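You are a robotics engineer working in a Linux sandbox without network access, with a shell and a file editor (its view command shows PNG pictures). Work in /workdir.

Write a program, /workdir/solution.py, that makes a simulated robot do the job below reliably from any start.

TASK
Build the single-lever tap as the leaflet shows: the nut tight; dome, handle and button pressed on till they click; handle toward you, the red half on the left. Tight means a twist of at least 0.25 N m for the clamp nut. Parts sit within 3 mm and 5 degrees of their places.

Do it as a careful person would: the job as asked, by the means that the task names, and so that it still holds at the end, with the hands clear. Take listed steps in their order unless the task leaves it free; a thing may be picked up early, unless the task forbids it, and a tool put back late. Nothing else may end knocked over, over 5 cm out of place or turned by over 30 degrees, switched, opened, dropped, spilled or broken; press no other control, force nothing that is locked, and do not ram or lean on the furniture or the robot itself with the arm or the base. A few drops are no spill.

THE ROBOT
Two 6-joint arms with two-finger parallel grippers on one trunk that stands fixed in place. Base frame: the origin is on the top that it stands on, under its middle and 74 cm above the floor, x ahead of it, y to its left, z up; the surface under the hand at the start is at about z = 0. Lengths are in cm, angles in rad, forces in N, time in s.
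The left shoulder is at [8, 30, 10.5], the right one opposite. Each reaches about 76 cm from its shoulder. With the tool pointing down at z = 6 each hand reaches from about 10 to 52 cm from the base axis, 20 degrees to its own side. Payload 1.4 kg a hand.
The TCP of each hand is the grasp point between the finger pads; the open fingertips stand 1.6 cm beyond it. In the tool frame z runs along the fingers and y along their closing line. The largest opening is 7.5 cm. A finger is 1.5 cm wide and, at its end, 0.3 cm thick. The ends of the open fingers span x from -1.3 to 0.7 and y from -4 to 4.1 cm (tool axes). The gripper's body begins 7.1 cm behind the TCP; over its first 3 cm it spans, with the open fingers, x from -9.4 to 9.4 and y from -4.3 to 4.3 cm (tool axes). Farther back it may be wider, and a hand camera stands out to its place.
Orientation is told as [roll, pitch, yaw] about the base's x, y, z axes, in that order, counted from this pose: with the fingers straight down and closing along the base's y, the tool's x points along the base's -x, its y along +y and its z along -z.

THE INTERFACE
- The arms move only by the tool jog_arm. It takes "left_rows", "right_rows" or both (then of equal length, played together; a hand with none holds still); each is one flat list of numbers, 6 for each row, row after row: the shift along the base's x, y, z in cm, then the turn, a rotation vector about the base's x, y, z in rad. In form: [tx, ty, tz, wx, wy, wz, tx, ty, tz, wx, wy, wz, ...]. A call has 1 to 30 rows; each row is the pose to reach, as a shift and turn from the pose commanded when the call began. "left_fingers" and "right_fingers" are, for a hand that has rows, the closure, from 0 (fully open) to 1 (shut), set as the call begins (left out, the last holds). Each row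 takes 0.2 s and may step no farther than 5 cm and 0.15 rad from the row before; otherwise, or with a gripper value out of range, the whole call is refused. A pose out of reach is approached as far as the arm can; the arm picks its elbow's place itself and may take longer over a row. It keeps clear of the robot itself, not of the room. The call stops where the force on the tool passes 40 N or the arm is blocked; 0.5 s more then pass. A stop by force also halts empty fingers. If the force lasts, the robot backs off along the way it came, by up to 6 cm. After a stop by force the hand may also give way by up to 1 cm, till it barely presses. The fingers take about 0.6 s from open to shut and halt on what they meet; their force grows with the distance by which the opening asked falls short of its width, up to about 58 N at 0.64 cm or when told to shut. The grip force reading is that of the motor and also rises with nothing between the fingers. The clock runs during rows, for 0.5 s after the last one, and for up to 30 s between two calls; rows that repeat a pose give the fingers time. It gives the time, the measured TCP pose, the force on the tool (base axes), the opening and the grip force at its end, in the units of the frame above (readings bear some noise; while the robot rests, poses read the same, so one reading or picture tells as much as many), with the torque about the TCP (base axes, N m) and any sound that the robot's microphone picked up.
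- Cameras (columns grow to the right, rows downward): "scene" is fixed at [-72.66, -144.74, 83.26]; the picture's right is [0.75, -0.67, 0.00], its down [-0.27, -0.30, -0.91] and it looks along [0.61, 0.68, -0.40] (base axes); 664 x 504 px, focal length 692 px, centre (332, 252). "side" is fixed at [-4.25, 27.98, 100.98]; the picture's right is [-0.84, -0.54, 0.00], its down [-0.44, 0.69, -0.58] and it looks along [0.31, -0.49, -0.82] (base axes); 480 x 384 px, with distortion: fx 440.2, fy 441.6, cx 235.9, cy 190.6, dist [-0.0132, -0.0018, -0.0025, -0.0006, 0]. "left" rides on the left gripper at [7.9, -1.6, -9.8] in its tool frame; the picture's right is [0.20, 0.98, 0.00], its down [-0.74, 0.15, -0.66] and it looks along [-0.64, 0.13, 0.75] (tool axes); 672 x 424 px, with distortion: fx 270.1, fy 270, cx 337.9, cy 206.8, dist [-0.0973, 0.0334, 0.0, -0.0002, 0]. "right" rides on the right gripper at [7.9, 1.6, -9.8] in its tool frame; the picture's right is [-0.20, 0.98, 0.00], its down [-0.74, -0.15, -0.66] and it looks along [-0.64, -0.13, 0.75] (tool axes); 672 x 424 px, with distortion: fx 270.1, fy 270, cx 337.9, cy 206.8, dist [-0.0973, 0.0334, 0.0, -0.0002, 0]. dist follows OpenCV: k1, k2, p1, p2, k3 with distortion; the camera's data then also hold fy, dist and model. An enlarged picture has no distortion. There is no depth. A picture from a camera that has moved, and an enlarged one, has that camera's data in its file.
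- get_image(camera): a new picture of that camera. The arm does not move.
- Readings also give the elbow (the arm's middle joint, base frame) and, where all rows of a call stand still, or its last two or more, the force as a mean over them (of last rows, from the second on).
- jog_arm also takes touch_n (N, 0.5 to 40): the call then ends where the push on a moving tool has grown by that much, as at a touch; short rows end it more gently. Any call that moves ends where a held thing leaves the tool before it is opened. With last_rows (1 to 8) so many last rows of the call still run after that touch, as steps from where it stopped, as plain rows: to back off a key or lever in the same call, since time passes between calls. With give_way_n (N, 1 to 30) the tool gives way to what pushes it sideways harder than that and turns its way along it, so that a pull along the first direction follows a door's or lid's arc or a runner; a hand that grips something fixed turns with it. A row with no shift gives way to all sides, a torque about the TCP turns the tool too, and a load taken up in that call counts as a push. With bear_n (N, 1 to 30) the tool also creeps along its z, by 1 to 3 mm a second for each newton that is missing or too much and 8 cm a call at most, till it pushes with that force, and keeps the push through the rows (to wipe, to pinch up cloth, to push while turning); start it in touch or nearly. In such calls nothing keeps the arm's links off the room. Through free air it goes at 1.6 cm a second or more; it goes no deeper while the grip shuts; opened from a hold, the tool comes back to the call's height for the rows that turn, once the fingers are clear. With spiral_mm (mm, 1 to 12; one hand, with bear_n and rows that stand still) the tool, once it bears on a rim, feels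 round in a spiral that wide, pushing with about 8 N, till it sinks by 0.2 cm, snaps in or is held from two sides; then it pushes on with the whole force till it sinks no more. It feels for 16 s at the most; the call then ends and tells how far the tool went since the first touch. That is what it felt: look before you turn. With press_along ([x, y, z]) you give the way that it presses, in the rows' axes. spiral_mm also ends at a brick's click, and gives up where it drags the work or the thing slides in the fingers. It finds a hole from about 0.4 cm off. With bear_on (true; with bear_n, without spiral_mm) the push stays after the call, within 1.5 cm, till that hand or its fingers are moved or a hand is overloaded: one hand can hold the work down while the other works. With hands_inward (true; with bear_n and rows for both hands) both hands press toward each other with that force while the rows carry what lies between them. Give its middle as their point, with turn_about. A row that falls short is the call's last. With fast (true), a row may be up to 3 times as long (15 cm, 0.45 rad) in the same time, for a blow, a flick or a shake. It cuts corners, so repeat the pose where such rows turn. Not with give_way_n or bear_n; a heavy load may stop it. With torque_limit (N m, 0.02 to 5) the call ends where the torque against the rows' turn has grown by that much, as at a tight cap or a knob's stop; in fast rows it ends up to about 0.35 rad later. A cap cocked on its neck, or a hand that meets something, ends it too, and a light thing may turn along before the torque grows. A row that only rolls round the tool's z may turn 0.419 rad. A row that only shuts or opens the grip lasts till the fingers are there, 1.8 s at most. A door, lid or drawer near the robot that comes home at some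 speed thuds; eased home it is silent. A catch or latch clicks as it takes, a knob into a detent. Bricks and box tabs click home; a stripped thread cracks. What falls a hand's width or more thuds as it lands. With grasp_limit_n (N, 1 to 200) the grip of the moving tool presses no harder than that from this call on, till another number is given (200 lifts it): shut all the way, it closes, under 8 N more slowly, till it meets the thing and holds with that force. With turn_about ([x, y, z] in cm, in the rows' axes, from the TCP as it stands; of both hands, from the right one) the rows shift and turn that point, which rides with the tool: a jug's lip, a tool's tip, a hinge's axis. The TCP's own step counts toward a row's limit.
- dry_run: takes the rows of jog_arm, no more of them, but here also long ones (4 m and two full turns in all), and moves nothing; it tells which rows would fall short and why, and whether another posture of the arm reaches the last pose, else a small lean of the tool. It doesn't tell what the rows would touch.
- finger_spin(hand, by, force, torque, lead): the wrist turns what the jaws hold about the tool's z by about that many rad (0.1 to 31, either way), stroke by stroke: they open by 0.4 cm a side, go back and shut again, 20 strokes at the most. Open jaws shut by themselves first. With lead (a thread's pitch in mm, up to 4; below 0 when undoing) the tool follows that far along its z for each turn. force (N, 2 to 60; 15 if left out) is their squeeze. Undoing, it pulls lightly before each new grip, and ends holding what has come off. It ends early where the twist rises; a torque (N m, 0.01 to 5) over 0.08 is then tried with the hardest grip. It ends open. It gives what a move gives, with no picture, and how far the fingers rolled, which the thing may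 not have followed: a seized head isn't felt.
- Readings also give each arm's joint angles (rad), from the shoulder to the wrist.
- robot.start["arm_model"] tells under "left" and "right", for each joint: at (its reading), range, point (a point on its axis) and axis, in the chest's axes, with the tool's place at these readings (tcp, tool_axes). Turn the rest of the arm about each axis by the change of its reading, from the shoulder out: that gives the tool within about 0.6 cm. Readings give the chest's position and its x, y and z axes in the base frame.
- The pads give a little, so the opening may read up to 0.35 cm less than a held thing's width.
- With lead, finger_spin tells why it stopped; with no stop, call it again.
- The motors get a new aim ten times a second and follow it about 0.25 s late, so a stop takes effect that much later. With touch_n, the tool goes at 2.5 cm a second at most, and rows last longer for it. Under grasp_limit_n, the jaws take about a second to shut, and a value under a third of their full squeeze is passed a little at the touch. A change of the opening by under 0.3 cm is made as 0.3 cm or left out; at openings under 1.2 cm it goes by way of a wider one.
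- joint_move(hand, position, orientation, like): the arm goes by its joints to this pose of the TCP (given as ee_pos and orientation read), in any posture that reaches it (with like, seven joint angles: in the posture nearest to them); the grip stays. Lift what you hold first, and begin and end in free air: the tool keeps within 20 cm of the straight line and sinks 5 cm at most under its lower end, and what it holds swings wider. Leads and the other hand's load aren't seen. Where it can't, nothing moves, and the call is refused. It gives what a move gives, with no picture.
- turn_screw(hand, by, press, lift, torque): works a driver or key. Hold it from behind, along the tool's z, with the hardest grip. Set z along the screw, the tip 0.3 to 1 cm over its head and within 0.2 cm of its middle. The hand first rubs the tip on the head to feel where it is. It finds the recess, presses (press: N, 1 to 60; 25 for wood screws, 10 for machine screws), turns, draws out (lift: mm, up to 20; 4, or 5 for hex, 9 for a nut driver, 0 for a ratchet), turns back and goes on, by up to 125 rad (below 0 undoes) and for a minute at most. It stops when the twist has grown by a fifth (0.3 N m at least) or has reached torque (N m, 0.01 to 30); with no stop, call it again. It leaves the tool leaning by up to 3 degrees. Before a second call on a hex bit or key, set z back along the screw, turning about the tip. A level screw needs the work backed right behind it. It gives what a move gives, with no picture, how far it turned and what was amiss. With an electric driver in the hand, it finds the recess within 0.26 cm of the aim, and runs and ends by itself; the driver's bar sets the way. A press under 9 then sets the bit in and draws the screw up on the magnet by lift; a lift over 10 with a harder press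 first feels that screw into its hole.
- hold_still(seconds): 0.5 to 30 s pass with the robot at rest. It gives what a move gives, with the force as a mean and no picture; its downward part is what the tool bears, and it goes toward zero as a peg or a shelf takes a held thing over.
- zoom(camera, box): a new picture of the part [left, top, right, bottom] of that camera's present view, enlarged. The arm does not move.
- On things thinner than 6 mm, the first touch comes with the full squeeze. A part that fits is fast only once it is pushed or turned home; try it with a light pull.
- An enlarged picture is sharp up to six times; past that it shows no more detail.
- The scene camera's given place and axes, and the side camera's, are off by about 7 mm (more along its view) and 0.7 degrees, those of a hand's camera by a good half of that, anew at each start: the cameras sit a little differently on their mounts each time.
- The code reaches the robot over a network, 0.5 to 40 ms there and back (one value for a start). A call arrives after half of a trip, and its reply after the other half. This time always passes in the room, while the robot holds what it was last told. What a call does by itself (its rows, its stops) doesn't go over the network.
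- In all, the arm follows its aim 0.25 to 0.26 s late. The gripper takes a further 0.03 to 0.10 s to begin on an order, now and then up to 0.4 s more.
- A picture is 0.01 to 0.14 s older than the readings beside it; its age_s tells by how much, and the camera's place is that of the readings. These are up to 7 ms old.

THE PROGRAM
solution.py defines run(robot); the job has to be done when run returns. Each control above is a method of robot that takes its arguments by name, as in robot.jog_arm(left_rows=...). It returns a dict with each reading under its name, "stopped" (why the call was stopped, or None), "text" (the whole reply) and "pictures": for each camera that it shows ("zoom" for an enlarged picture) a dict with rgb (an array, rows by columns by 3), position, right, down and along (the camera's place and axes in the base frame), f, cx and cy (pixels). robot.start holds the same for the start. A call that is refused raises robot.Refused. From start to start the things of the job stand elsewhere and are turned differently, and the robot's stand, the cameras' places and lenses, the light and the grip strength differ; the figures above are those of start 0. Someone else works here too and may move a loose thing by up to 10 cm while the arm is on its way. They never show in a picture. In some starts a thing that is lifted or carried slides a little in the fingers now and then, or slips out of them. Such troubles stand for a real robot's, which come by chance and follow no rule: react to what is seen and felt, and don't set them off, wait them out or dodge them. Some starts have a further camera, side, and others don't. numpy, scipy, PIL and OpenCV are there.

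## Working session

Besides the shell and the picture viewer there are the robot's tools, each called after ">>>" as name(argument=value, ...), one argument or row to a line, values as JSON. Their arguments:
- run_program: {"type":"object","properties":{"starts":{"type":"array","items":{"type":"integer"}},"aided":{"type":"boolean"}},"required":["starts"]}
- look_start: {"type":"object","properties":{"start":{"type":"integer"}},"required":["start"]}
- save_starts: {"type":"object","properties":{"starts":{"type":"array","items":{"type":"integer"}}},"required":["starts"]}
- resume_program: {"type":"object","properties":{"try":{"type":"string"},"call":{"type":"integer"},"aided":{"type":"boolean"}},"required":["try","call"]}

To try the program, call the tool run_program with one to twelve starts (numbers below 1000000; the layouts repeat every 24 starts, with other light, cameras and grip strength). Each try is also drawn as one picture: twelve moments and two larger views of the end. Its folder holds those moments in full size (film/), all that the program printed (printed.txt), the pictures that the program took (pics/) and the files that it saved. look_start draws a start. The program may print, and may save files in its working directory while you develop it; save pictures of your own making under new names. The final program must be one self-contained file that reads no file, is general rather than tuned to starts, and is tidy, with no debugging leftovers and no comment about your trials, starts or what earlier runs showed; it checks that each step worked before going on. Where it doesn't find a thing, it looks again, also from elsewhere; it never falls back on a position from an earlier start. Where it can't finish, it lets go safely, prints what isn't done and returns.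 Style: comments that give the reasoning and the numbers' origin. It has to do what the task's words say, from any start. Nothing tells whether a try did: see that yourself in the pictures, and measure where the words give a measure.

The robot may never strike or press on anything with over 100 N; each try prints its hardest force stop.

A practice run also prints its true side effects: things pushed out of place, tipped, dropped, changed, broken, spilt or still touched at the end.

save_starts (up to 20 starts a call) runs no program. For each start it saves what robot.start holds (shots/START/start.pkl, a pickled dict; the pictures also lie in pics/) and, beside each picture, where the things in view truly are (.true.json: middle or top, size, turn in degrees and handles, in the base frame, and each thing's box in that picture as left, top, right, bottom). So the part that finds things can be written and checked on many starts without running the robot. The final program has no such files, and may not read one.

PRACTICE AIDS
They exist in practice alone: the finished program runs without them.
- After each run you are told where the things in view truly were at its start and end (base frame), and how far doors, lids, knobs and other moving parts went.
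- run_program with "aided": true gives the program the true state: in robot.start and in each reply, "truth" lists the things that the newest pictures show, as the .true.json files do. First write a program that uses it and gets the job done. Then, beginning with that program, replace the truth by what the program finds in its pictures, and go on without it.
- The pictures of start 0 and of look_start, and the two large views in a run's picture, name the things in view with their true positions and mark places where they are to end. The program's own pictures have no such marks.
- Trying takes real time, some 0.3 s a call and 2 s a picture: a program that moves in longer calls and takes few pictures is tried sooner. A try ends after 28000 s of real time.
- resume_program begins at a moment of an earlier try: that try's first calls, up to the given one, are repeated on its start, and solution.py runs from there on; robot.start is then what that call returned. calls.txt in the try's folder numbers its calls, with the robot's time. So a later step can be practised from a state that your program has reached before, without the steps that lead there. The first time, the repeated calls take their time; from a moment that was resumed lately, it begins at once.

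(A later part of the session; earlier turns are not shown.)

View /tmp/m.png

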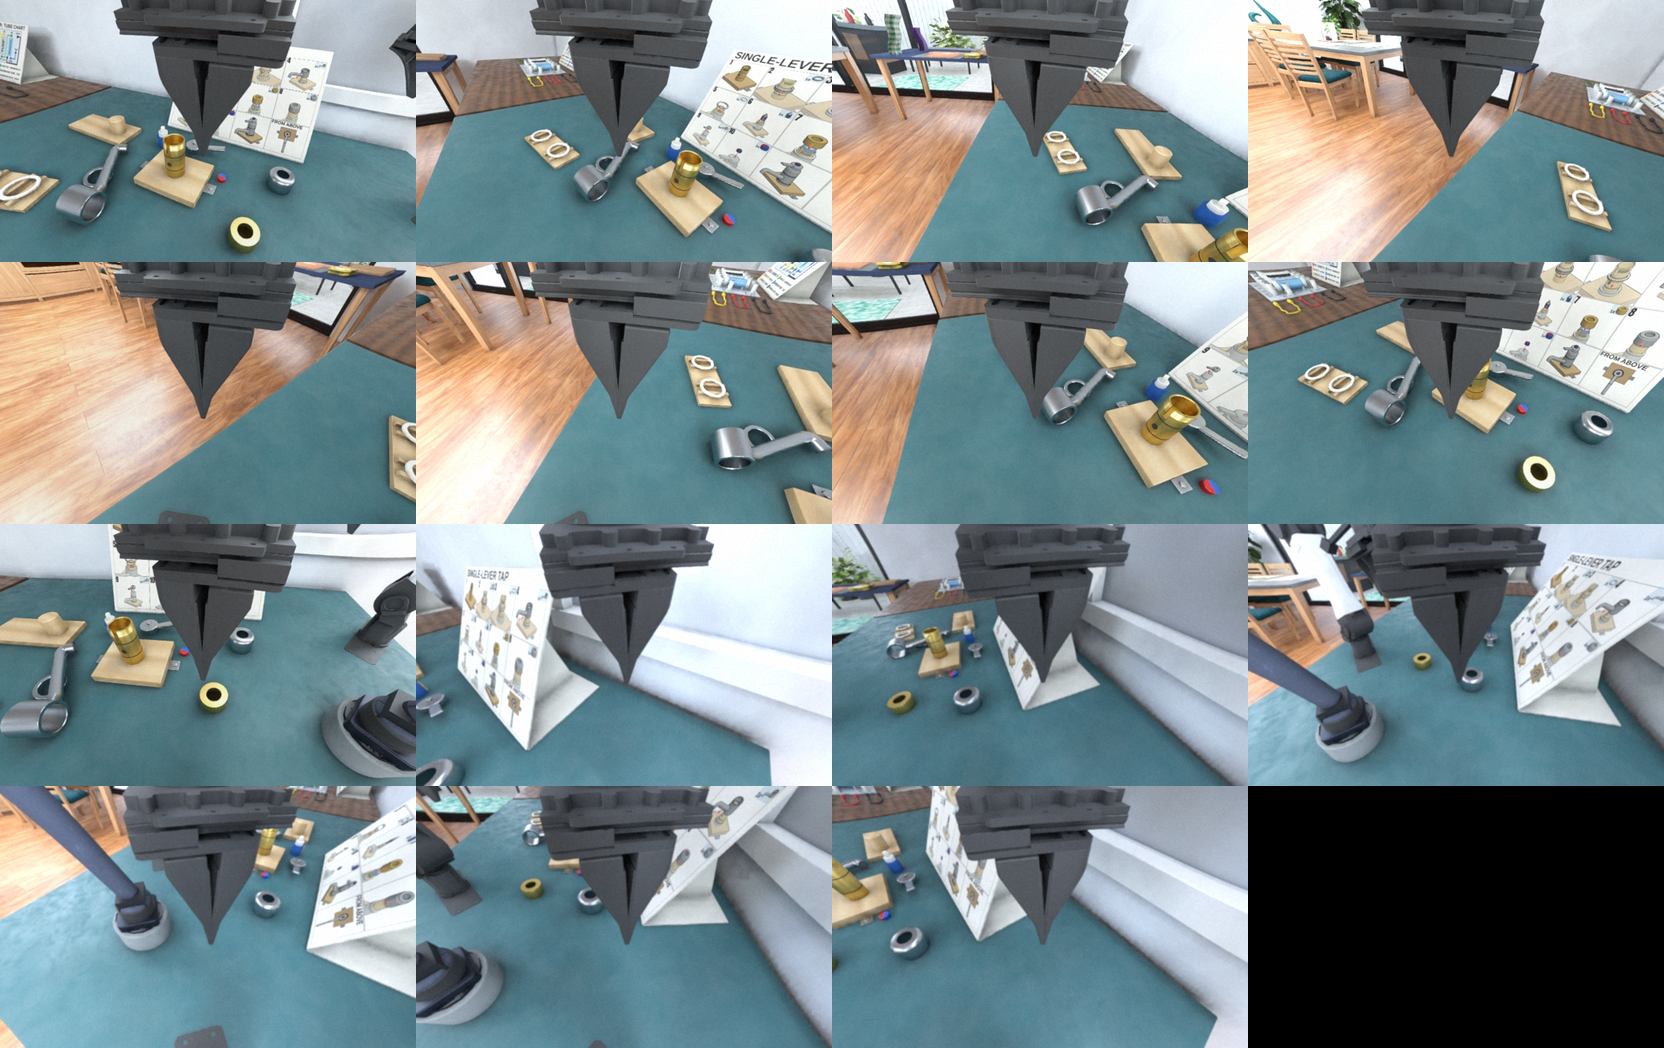

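```bash
cd /workdir && wc -l src/*.py exp/*.py tools/*.py
```

```text
  167 src/a_geom.py
  120 src/b_mesh.py
  101 src/c_parts.py
  237 src/d_vision.py
  124 src/e_space.py
  219 src/f_arm.py
  179 src/g_cell.py
  128 src/h_plan.py
   70 exp/base0.py
   66 exp/dev.py
   14 exp/e1.py
   21 exp/e2.py
    9 exp/e3.py
   35 exp/e4.py
   88 exp/p1.py
  110 exp/p2.py
   28 exp/p3.py
   23 exp/s1.py
    5 tools/build.py
   31 tools/calib.py
   15 tools/lib.py
   14 tools/mont.py
   45 tools/shapes0.py
   35 tools/stack.py
 1884 total
```

```bash
cd /workdir && cat src/a_geom.py src/b_mesh.py src/c_parts.py
```

```text
import itertools
import math

import cv2
import numpy as np
from scipy.spatial.transform import Rotation

UP = np.array([0.0, 0.0, 1.0])
# Tool axes with the fingers straight down, as the robot's description gives them.
TOOL_DOWN = np.diag([-1.0, 1.0, -1.0])


# ---------------------------------------------------------------- rigid poses
def rot(v):
    return Rotation.from_rotvec(v).as_matrix()


def rotvec(R):
    return Rotation.from_matrix(R).as_rotvec()


def pose(R=None, p=(0, 0, 0)):
    T = np.eye(4)
    if R is not None:
        T[:3, :3] = R
    T[:3, 3] = p
    return T


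def flat_pose(x, y, z=0.0, yaw=0.0):
    return pose(rot([0, 0, yaw]), (x, y, z))


def inv(T):
    return pose(T[:3, :3].T, -T[:3, :3].T @ T[:3, 3])


def apply(T, P):
    return np.asarray(P, float) @ T[:3, :3].T + T[:3, 3]


def shifted(T, d):
    return pose(T[:3, :3], T[:3, 3] + d)


def unit(v):
    v = np.asarray(v, float)
    return v / (np.linalg.norm(v, axis=-1, keepdims=True) + 1e-12)


def norm(v):
    return float(np.linalg.norm(v))


def wrap(a):
    return (a + math.pi) % (2 * math.pi) - math.pi


def yaw_of(T):
    return math.atan2(T[1, 0] - T[0, 1], T[0, 0] + T[1, 1])


def tool_pose(p, yaw=0.0, lean=0.0):
    """Fingers down, then leant by `lean` so that they point along the heading `yaw`."""
    return pose(rot([0, 0, yaw]) @ rot([0, -lean, 0]) @ TOOL_DOWN, p)


def blend(A, B, t):
    return nudged(A, t * gap(B, A))


def gap(A, B):
    """The shift and the turn that lead from pose B to pose A."""
    return np.r_[A[:3, 3] - B[:3, 3], rotvec(A[:3, :3] @ B[:3, :3].T)]


def nudged(T, d):
    return pose(rot(d[3:]) @ T[:3, :3], T[:3, 3] + d[:3])


def tilt_of(T):
    return math.acos(np.clip(T[2, 2], -1, 1))


# ----------------------------------------------------------------- kinematics
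class Kinematics:
    """Closed-form kinematics of one arm, with lengths taken from robot.start["arm_model"].

    Joints: base turn, shoulder, elbow, wrist pitch, wrist swing, roll. The last two axes
    meet in a point that stays in the arm's upright plane, which gives the closed form.
    """
    JOINTS = [0, 1, 3, 4, 5, 6]

    def __init__(self, model, chest):
        at = np.array(model["at"])[self.JOINTS]
        pts = np.array(model["point"])[self.JOINTS] + chest
        axes = unit(np.array(model["axis"])[self.JOINTS])
        self.limits = np.array(model["range"])[self.JOINTS]
        tool = pose(Rotation.from_matrix(np.array(model["tool_axes"]).T).as_matrix(), np.add(model["tcp"], chest))
        self.base = pts[0, :2]
        self.sign = float(np.sign(axes[0, 2]))
        self.shoulder = np.array([norm(pts[1, :2] - self.base), pts[1, 2]])
        self.upper, self.fore = norm(pts[2] - pts[1]), norm(pts[3] - pts[2])
        fore = pts[3] - pts[2]
        self.fore_bend = at[1] + at[2] - math.atan2(norm(fore[:2]), fore[2])
        wrist = pts[5] + axes[5] * ((pts[4] - pts[5]) @ axes[5])
        self.link = norm(wrist - pts[3])
        self.wrist_in_tool = apply(inv(tool), wrist)

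    def chain(self, q):
        """For joint angles (..., 6): the tool's pose, and the places of shoulder, elbow, wrist
        pitch, wrist centre and the swing motor's far end."""
        q0, q1, q2, q3, q4, q5 = np.moveaxis(np.asarray(q, float), -1, 0)[..., None]
        heading, swing, roll = self.sign * q0, self.sign * (math.pi / 2 - q4), self.sign * q5
        out = np.concatenate([np.cos(heading), np.sin(heading), 0 * heading], -1)

        def ray(angle):
            return np.sin(angle) * out + np.cos(angle) * UP
        shoulder = np.append(self.base, self.shoulder[1]) + self.shoulder[0] * out
        elbow = shoulder + self.upper * ray(q1)
        wrist = elbow + self.fore * ray(q1 + q2 - self.fore_bend)
        link, x0 = ray(q1 + q2 + q3), ray(q1 + q2 + q3 + math.pi / 2)
        centre = wrist + self.link * link
        z = np.cos(swing) * link + np.sin(swing) * np.cross(UP, out)
        x = np.cos(roll) * x0 + np.sin(roll) * np.cross(z, x0)
        T = np.zeros(z.shape[:-1] + (4, 4))
        T[..., :3, :3] = np.stack([x, np.cross(z, x), z], -1)
        T[..., :3, 3], T[..., 3, 3] = centre - T[..., :3, :3] @ self.wrist_in_tool, 1
        return T, np.stack([shoulder, elbow, wrist, centre, centre - 7 * x0], -2)

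    def forward(self, q):
        return self.chain(q)[0]

    def jacobian(self, q):
        """Shift (cm) and turn of the tool for each radian of each joint."""
        T = self.forward(q + 1e-5 * np.eye(7, 6))
        return np.array([gap(A, T[6]) for A in T[:6]]).T / 1e-5

    def weight_torques(self, q):
        """What the arm's own weight (kg, rough figures for an arm of this size) asks of each joint."""
        T, points = self.chain(q + 1e-5 * np.eye(7, 6))
        energy = 0.0981 * (points[:, :4, 2] @ [0.65, 1.15, 0.7, 0.65] + 0.7 * (T[:, 2] @ [-3, 0, -9, 1]))
        return (energy[6] - energy[:6]) / 1e-5

    def inverse(self, T):
        """Elbow-up joint angles for poses (..., 4, 4), and their least distance from a limit."""
        R, s = T[..., :3, :3], self.sign
        w = T[..., :3, 3] + R @ self.wrist_in_tool
        d = w[..., :2] - self.base
        heading = np.arctan2(d[..., 1], d[..., 0])
        out = np.stack([np.cos(heading), np.sin(heading), 0 * heading], -1)
        side = np.stack([-np.sin(heading), np.cos(heading), 0 * heading], -1)
        z = R[..., :, 2]
        swing = np.arcsin(np.clip((z * side).sum(-1), -1, 1))
        pitch = np.arctan2((z * out).sum(-1), z[..., 2]) % (2 * math.pi)
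        r = np.hypot(d[..., 0], d[..., 1]) - self.link * np.sin(pitch) - self.shoulder[0]
        h = w[..., 2] - self.link * np.cos(pitch) - self.shoulder[1]
        c = (r * r + h * h - self.upper ** 2 - self.fore ** 2) / (2 * self.upper * self.fore)
        bend = np.arccos(np.clip(c, -1, 1))
        q1 = np.arctan2(r, h) - np.arctan2(self.fore * np.sin(bend), self.upper + self.fore * np.cos(bend))
        q2 = bend + self.fore_bend
        x0 = np.cos(pitch)[..., None] * out - np.sin(pitch)[..., None] * UP
        roll = np.arctan2((R[..., :, 0] * np.cross(z, x0)).sum(-1), (R[..., :, 0] * x0).sum(-1))
        q = np.stack([s * heading, q1, q2, pitch - q1 - q2, math.pi / 2 - s * swing, s * roll], -1)
        margin = np.minimum(q - self.limits[:, 0], self.limits[:, 1] - q).min(-1)
        # A stretched elbow is a limit too: there the tool can't be moved outward.
        return q, np.minimum(margin, np.where(c < 1, bend - 0.3, 0.7 - c))
# --------------------------------------------------------------------- meshes
# A piece is (vertices, quads, material of each quad). A face of HIDDEN material lies inside
# another piece and gives no edge.
HIDDEN, CHROME, BRASS, WOOD, WHITE, BLUE, RED, YELLOW, BLACK, PAPER = range(10)


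def loft(rings, materials):
    """Skin over closed outlines; they run upward along the outside, anticlockwise."""
    n = len(rings[0])
    materials = np.broadcast_to(materials, (len(rings) - 1,)) if np.ndim(materials) < 2 else materials
    quads, mats = [], []
    for k in range(len(rings) - 1):
        for i in range(n):
            j = (i + 1) % n
            quads.append((k * n + i, k * n + j, k * n + n + j, k * n + n + i))
            mats.append(materials[k][i] if np.ndim(materials) == 2 else materials[k])
    return np.concatenate(rings), np.array(quads), np.array(mats)


def lathe(profile, materials, n=48):
    a = np.arange(n) * 2 * math.pi / n
    return loft([np.stack([max(r, 1e-3) * np.cos(a), max(r, 1e-3) * np.sin(a), 0 * a + z], 1)
                 for r, z in profile], materials)


def washer(inner, outer, height, bevel_in, bevel_out, material, n=48):
    return lathe([(inner, 0), (outer, 0), (outer, height - bevel_out), (outer - bevel_out, height),
                  (inner + bevel_in, height), (inner, height - bevel_in), (inner, 0)], material, n)


def block(lo, hi, material, bevel=0.0):
    def outline(z, inset):
        (x0, y0), (x1, y1) = np.add(lo[:2], inset), np.subtract(hi[:2], inset)
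        b = max(min(bevel, (x1 - x0) / 2, (y1 - y0) / 2), 1e-4)
        if not bevel:
            return np.array([(x0, y0, z), (x1, y0, z), (x1, y1, z), (x0, y1, z)])
        return np.array([(x0 + b, y0, z), (x1 - b, y0, z), (x1, y0 + b, z), (x1, y1 - b, z),
                         (x1 - b, y1, z), (x0 + b, y1, z), (x0, y1 - b, z), (x0, y0 + b, z)])

    def middle(z):
        return outline(z, 0) * [1e-3, 1e-3, 1] + np.append(np.add(lo[:2], hi[:2]) / 2, 0)
    rings = [outline(lo[2], 0), outline(hi[2], 0)]
    if bevel:
        rings = [outline(lo[2], bevel), outline(lo[2] + bevel, 0), outline(hi[2] - bevel, 0),
                 outline(hi[2], bevel)]
    return loft([middle(lo[2])] + rings + [middle(hi[2])], material)


def rounded_bar(x0, x1, half_width, half_height, material):
    """A flat bar along x with well rounded edges, also at its far end."""
    r, quarter = 0.75 * half_height, np.linspace(0, math.pi / 2, 4)

    def section(x, radius):
        return np.array([(x, sy * (half_width - r) + radius * math.cos(a), sz * (half_height - r) + radius * math.sin(a))
                         for k, (sy, sz) in enumerate(((1, 1), (-1, 1), (-1, -1), (1, -1)))
                         for a in quarter + k * math.pi / 2])
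    rings = [section(x0, r)] + [section(x1 - r + r * math.sin(a), r * math.cos(a) + 1e-3) for a in quarter]
    return loft(rings + [rings[-1] * [1, 1e-3, 1e-3]], material)


def pipe(path, radius, material, n=24):
    """Round tube along a path of (x, z) points, closed at its far end."""
    path = np.array(path, float)
    along = unit(np.gradient(path, axis=0))
    steps = unit(np.diff(path, axis=0))
    along[1:-1] = unit(steps[1:] + steps[:-1])
    a = np.arange(n) * 2 * math.pi / n
    rings = [np.array([x, 0, z]) + radius * (np.outer(np.cos(a), [tz, 0, -tx]) + np.outer(np.sin(a), [0, 1, 0]))
             for (x, z), (tx, tz) in zip(path, along)]
    rings.append(rings[-1].mean(0) + 1e-3 * (rings[-1] - rings[-1].mean(0)))
    return loft(rings, material)


def moved(piece, T):
    return apply(T, piece[0]), piece[1], piece[2]


class Shape:
    """A mesh that knows which of its edges show in a picture: outlines, creases, colour borders."""

    def __init__(self, *pieces):
        starts = np.cumsum([0] + [len(p[0]) for p in pieces])
        self.vertices = V = np.concatenate([p[0] for p in pieces])
        self.quads = Q = np.concatenate([p[1] + s for p, s in zip(pieces, starts)])
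        self.material = np.concatenate([p[2] for p in pieces])
        cross = np.cross(V[Q[:, 2]] - V[Q[:, 0]], V[Q[:, 3]] - V[Q[:, 1]])
        self.normals, self.centres = unit(cross), V[Q].mean(1)
        self.areas = np.linalg.norm(cross, axis=1) / 2
        # Vertices that coincide within one piece are one vertex, so closed profiles close.
        piece_of = np.repeat(np.arange(len(pieces)), np.diff(starts))
        _, same = np.unique(np.c_[piece_of, np.round(V * 1e5)], axis=0, return_inverse=True)
        same, open_edges, edges = same.ravel(), {}, []
        for f, quad in enumerate(Q.tolist()):
            for a, b in zip(quad, quad[1:] + quad[:1]):
                other = open_edges.pop((same[b], same[a]), None)
                if other is None:
                    open_edges[same[a], same[b]] = f
                else:
                    edges.append((a, b, f, other))
        E = np.array(edges)
        E = E[(self.material[E[:, 2:]] != HIDDEN).all(1)]
        self.edges, self.edge_faces = E[:, :2], E[:, 2:]
        bend = (self.normals[E[:, 2]] * self.normals[E[:, 3]]).sum(1)
        self.painted = self.material[E[:, 2]] != self.material[E[:, 3]]
        self.creased = bend < math.cos(math.radians(35))
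        self.middle = (V.min(0) + V.max(0)) / 2
        self.radius = float(np.linalg.norm(V - self.middle, axis=1).max())

    def facing(self, eye):
        return ((eye - self.centres) * self.normals).sum(1) > 0

    def surface_points(self, spacing):
        """Points strewn over the faces, about `spacing` apart, with their faces."""
        total = np.cumsum(self.areas * (self.material != HIDDEN))
        count = max(int(total[-1] / spacing ** 2), 8)
        face = np.searchsorted(total, (np.arange(count) + 0.5) * total[-1] / count)
        # Steps by the plastic number fill a square evenly without any randomness.
        s, t = ((0.5 + np.outer([0.7548777, 0.5698403], np.arange(count))) % 1)[..., None]
        a, b, c, d = self.vertices[self.quads[face]].transpose(1, 0, 2)
        return (a * (1 - s) + b * s) * (1 - t) + (d * (1 - s) + c * s) * t, face
# ---------------------------------------------------------------- the things
# All sizes are measured from enlarged pictures of the parts. Each part has its origin in the
# middle of its underside, z up, and x toward the front of the finished tap.
BOARD_TOP, BODY_TOP, BODY_FLOOR = 1.8, 10.3, 8.0
SPOUT_PATH = [(2.3, 2.35), (3.0, 2.35), (4.0, 2.36), (15.05, 7.85), (15.46, 7.96), (15.89, 7.94),
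              (16.28, 7.77), (16.59, 7.47), (16.78, 7.1), (17.18, 5.71)]
LEVER = pose(rot([0, -0.222, 0]), (0, 0, 1.14))


def shoulder(r, z, width, height, n):
    return [(r - width + width * math.cos(a), z - height + height * math.sin(a))
            for a in np.linspace(0, math.pi / 2, n)]


def pieces_of(kind, n):
    """The pieces of one thing, with n sides to a circle."""
    if kind == "base ring":
        return [washer(2.15, 2.9, 1.1, 0.085, 0.055, CHROME, n)]
    if kind == "glide ring":
        return [washer(2.15, 2.765, 0.41, 0.08, 0.05, WHITE, n)]
    if kind == "spout":
        return [washer(2.17, 2.75, 4.76, 0.1, 0.05, CHROME, n), pipe(SPOUT_PATH, 1.05, CHROME, n // 2)]
    if kind == "cartridge":
        return [lathe([(0, 0), (1.74, 0), (1.74, 3.4), (1.2, 3.4), (1.2, 4.6), (0, 4.6)],
                      [BLUE, BLUE, BLUE, WHITE, WHITE], n),
                block((-0.45, -0.45, 4.4), (0.45, 0.45, 6.0), WHITE, 0.05),
                block((1.6, -0.25, 0.2), (2.01, 0.25, 3.27), YELLOW)]
    if kind == "nut":
        return [lathe([(2.1, 0), (2.37, 0), (2.37, 2.545), (2.315, 2.6), (1.278, 2.6), (1.278, 2.2),
                       (2.1, 2.2), (2.1, 0)], BRASS, n)]
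    if kind == "dome":
        return [lathe([(2.45, 0), (2.75, 0)] + shoulder(2.75, 3.63, 0.78, 0.78, 5)
                      + [(1.35, 3.63), (1.35, 3.2), (2.45, 2.9), (2.45, 0)], CHROME, n)]
    if kind == "handle":
        return [lathe([(0, 0.1), (2.25, 0.1)] + shoulder(2.25, 1.98, 0.29, 0.29, 4)
                      + [(0.4, 1.98), (0.4, 2.45), (0.29, 2.56), (0, 2.56)], CHROME, n),
                moved(rounded_bar(1.5, 8.62, 0.8, 0.3, CHROME), LEVER)]
    if kind == "button":
        # Seen from the front (+x), the left is -y.
        halves = np.where(np.arange(n) < n // 2, BLUE, RED)
        return [lathe([(0, 0), (1, 0), (1, 0.9), (0.9, 1), (0, 1)], np.tile(halves, (4, 1)), n)]
    if kind == "tap":
        profile = [(0, 1.3), (2.1, 1.3), (2.1, BOARD_TOP), (2.1, 3.9), (2.1, 4.1), (2.1, 7.31), (2.1, 7.51),
                   (2.1, BODY_TOP - 0.075), (2.025, BODY_TOP), (1.88, BODY_TOP), (1.79, BODY_TOP - 0.09),
                   (1.79, BODY_FLOOR), (0, BODY_FLOOR)]
        return [lathe(profile, [HIDDEN, WOOD, BRASS, BLACK, BRASS, BLACK] + [BRASS] * 5 + [HIDDEN], n),
                block((-5.5, -7, 0), (5.5, 7, BOARD_TOP), WOOD, 0.1)]
    if kind == "peg board":
        return [block((-4, -4.5, 0), (18, 4.5, 1.2), WOOD), lathe([(0, 1), (1.9, 1), (1.9, 5.8), (0, 5.8)], WOOD, n)]
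    if kind == "ribbed board":
        return [block((-8.5, -3.5, 0), (8.5, 3.5, 0.8), WOOD)] + [
            block((x - 0.4, -3.3, 0.5), (x + 0.4, 3.3, 1.6), WOOD) for x in (-5.7, -3.3, 3.3, 5.7)]
    if kind == "leaflet":
        return [moved(block((-0.3, -21, 0), (0, 21, 29.7), PAPER), pose(rot([0, -0.47, 0]), (0, 0, 0.1)))]
    raise KeyError(kind)


_shapes = {}


def shape_of(kind, n=48):
    if (kind, n) not in _shapes:
        _shapes[kind, n] = Shape(*pieces_of(kind, n))
    return _shapes[kind, n]


# ------------------------------------------------------------ the robot's bulk
# A finger's sections from the tip back, in tool axes: z, x from and to, inner and outer face.
# They are fitted to the fingers' outlines in the hand cameras.
FINGER = [(1.6, -0.36, 0.58, 0.02, 0.27), (1.35, -0.62, 0.65, 0.0, 0.3), (0.0, -1.82, 0.65, 0.01, 0.54),
          (-1.2, -2.89, 0.67, 0.08, 0.75), (-2.6, -4.16, 0.7, 0.17, 1.31), (-4.0, -5.42, 0.71, 0.25, 1.89),
          (-5.4, -7.5, 0.6, 0.32, 2.56), (-6.8, -9.4, 0.6, 0.32, 2.6)]
TIP = FINGER[0][0]


def finger(opening, side, grow=0.0, count=len(FINGER)):
    rings = []
    for k, (z, x0, x1, inner, outer) in enumerate(FINGER[:count]):
        y0, y1 = sorted((side * (opening / 2 + inner - grow), side * (opening / 2 + outer + grow)))
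        z += grow * (k == 0)
        rings.insert(0, np.array([(x0 - grow, y0, z), (x1 + grow, y0, z), (x1 + grow, y1, z), (x0 - grow, y1, z)]))
    ends = [r.mean(0) + 1e-3 * (r - r.mean(0)) for r in (rings[0], rings[-1])]
    return loft([ends[0]] + rings + [ends[1]], [HIDDEN] + [BLACK] * count)


def rod(a, b, radius, n=8):
    z = unit(np.subtract(b, a))
    x = unit(np.cross(z, [0.3, 0.5, 0.8]))
    length = norm(np.subtract(b, a))
    return moved(lathe([(0, 0), (radius, 0), (radius, length), (0, length)], BLACK, n),
                 pose(np.stack([x, np.cross(z, x), z], 1), a))


def hand_pieces(opening, grow=0.0):
    return [finger(opening, 1, grow), finger(opening, -1, grow),
            block((-9.4 - grow, -6.2 - grow, -8.0), (1.6 + grow, 6.2 + grow, -6.5), BLACK),
            rod((-4.4, 0, -9), (-4.4, 0, -20), 3.0 + grow)]


# The camera mast between the arms: foot, then the pole that leans back.
MAST = [((0, 0, 0), (0, 0, 9), 4.8), ((0, 0, 9), (-16, 0, 55), 2.2), ((-16, 0, 55), (-14, 0, 80), 2.2)]
```

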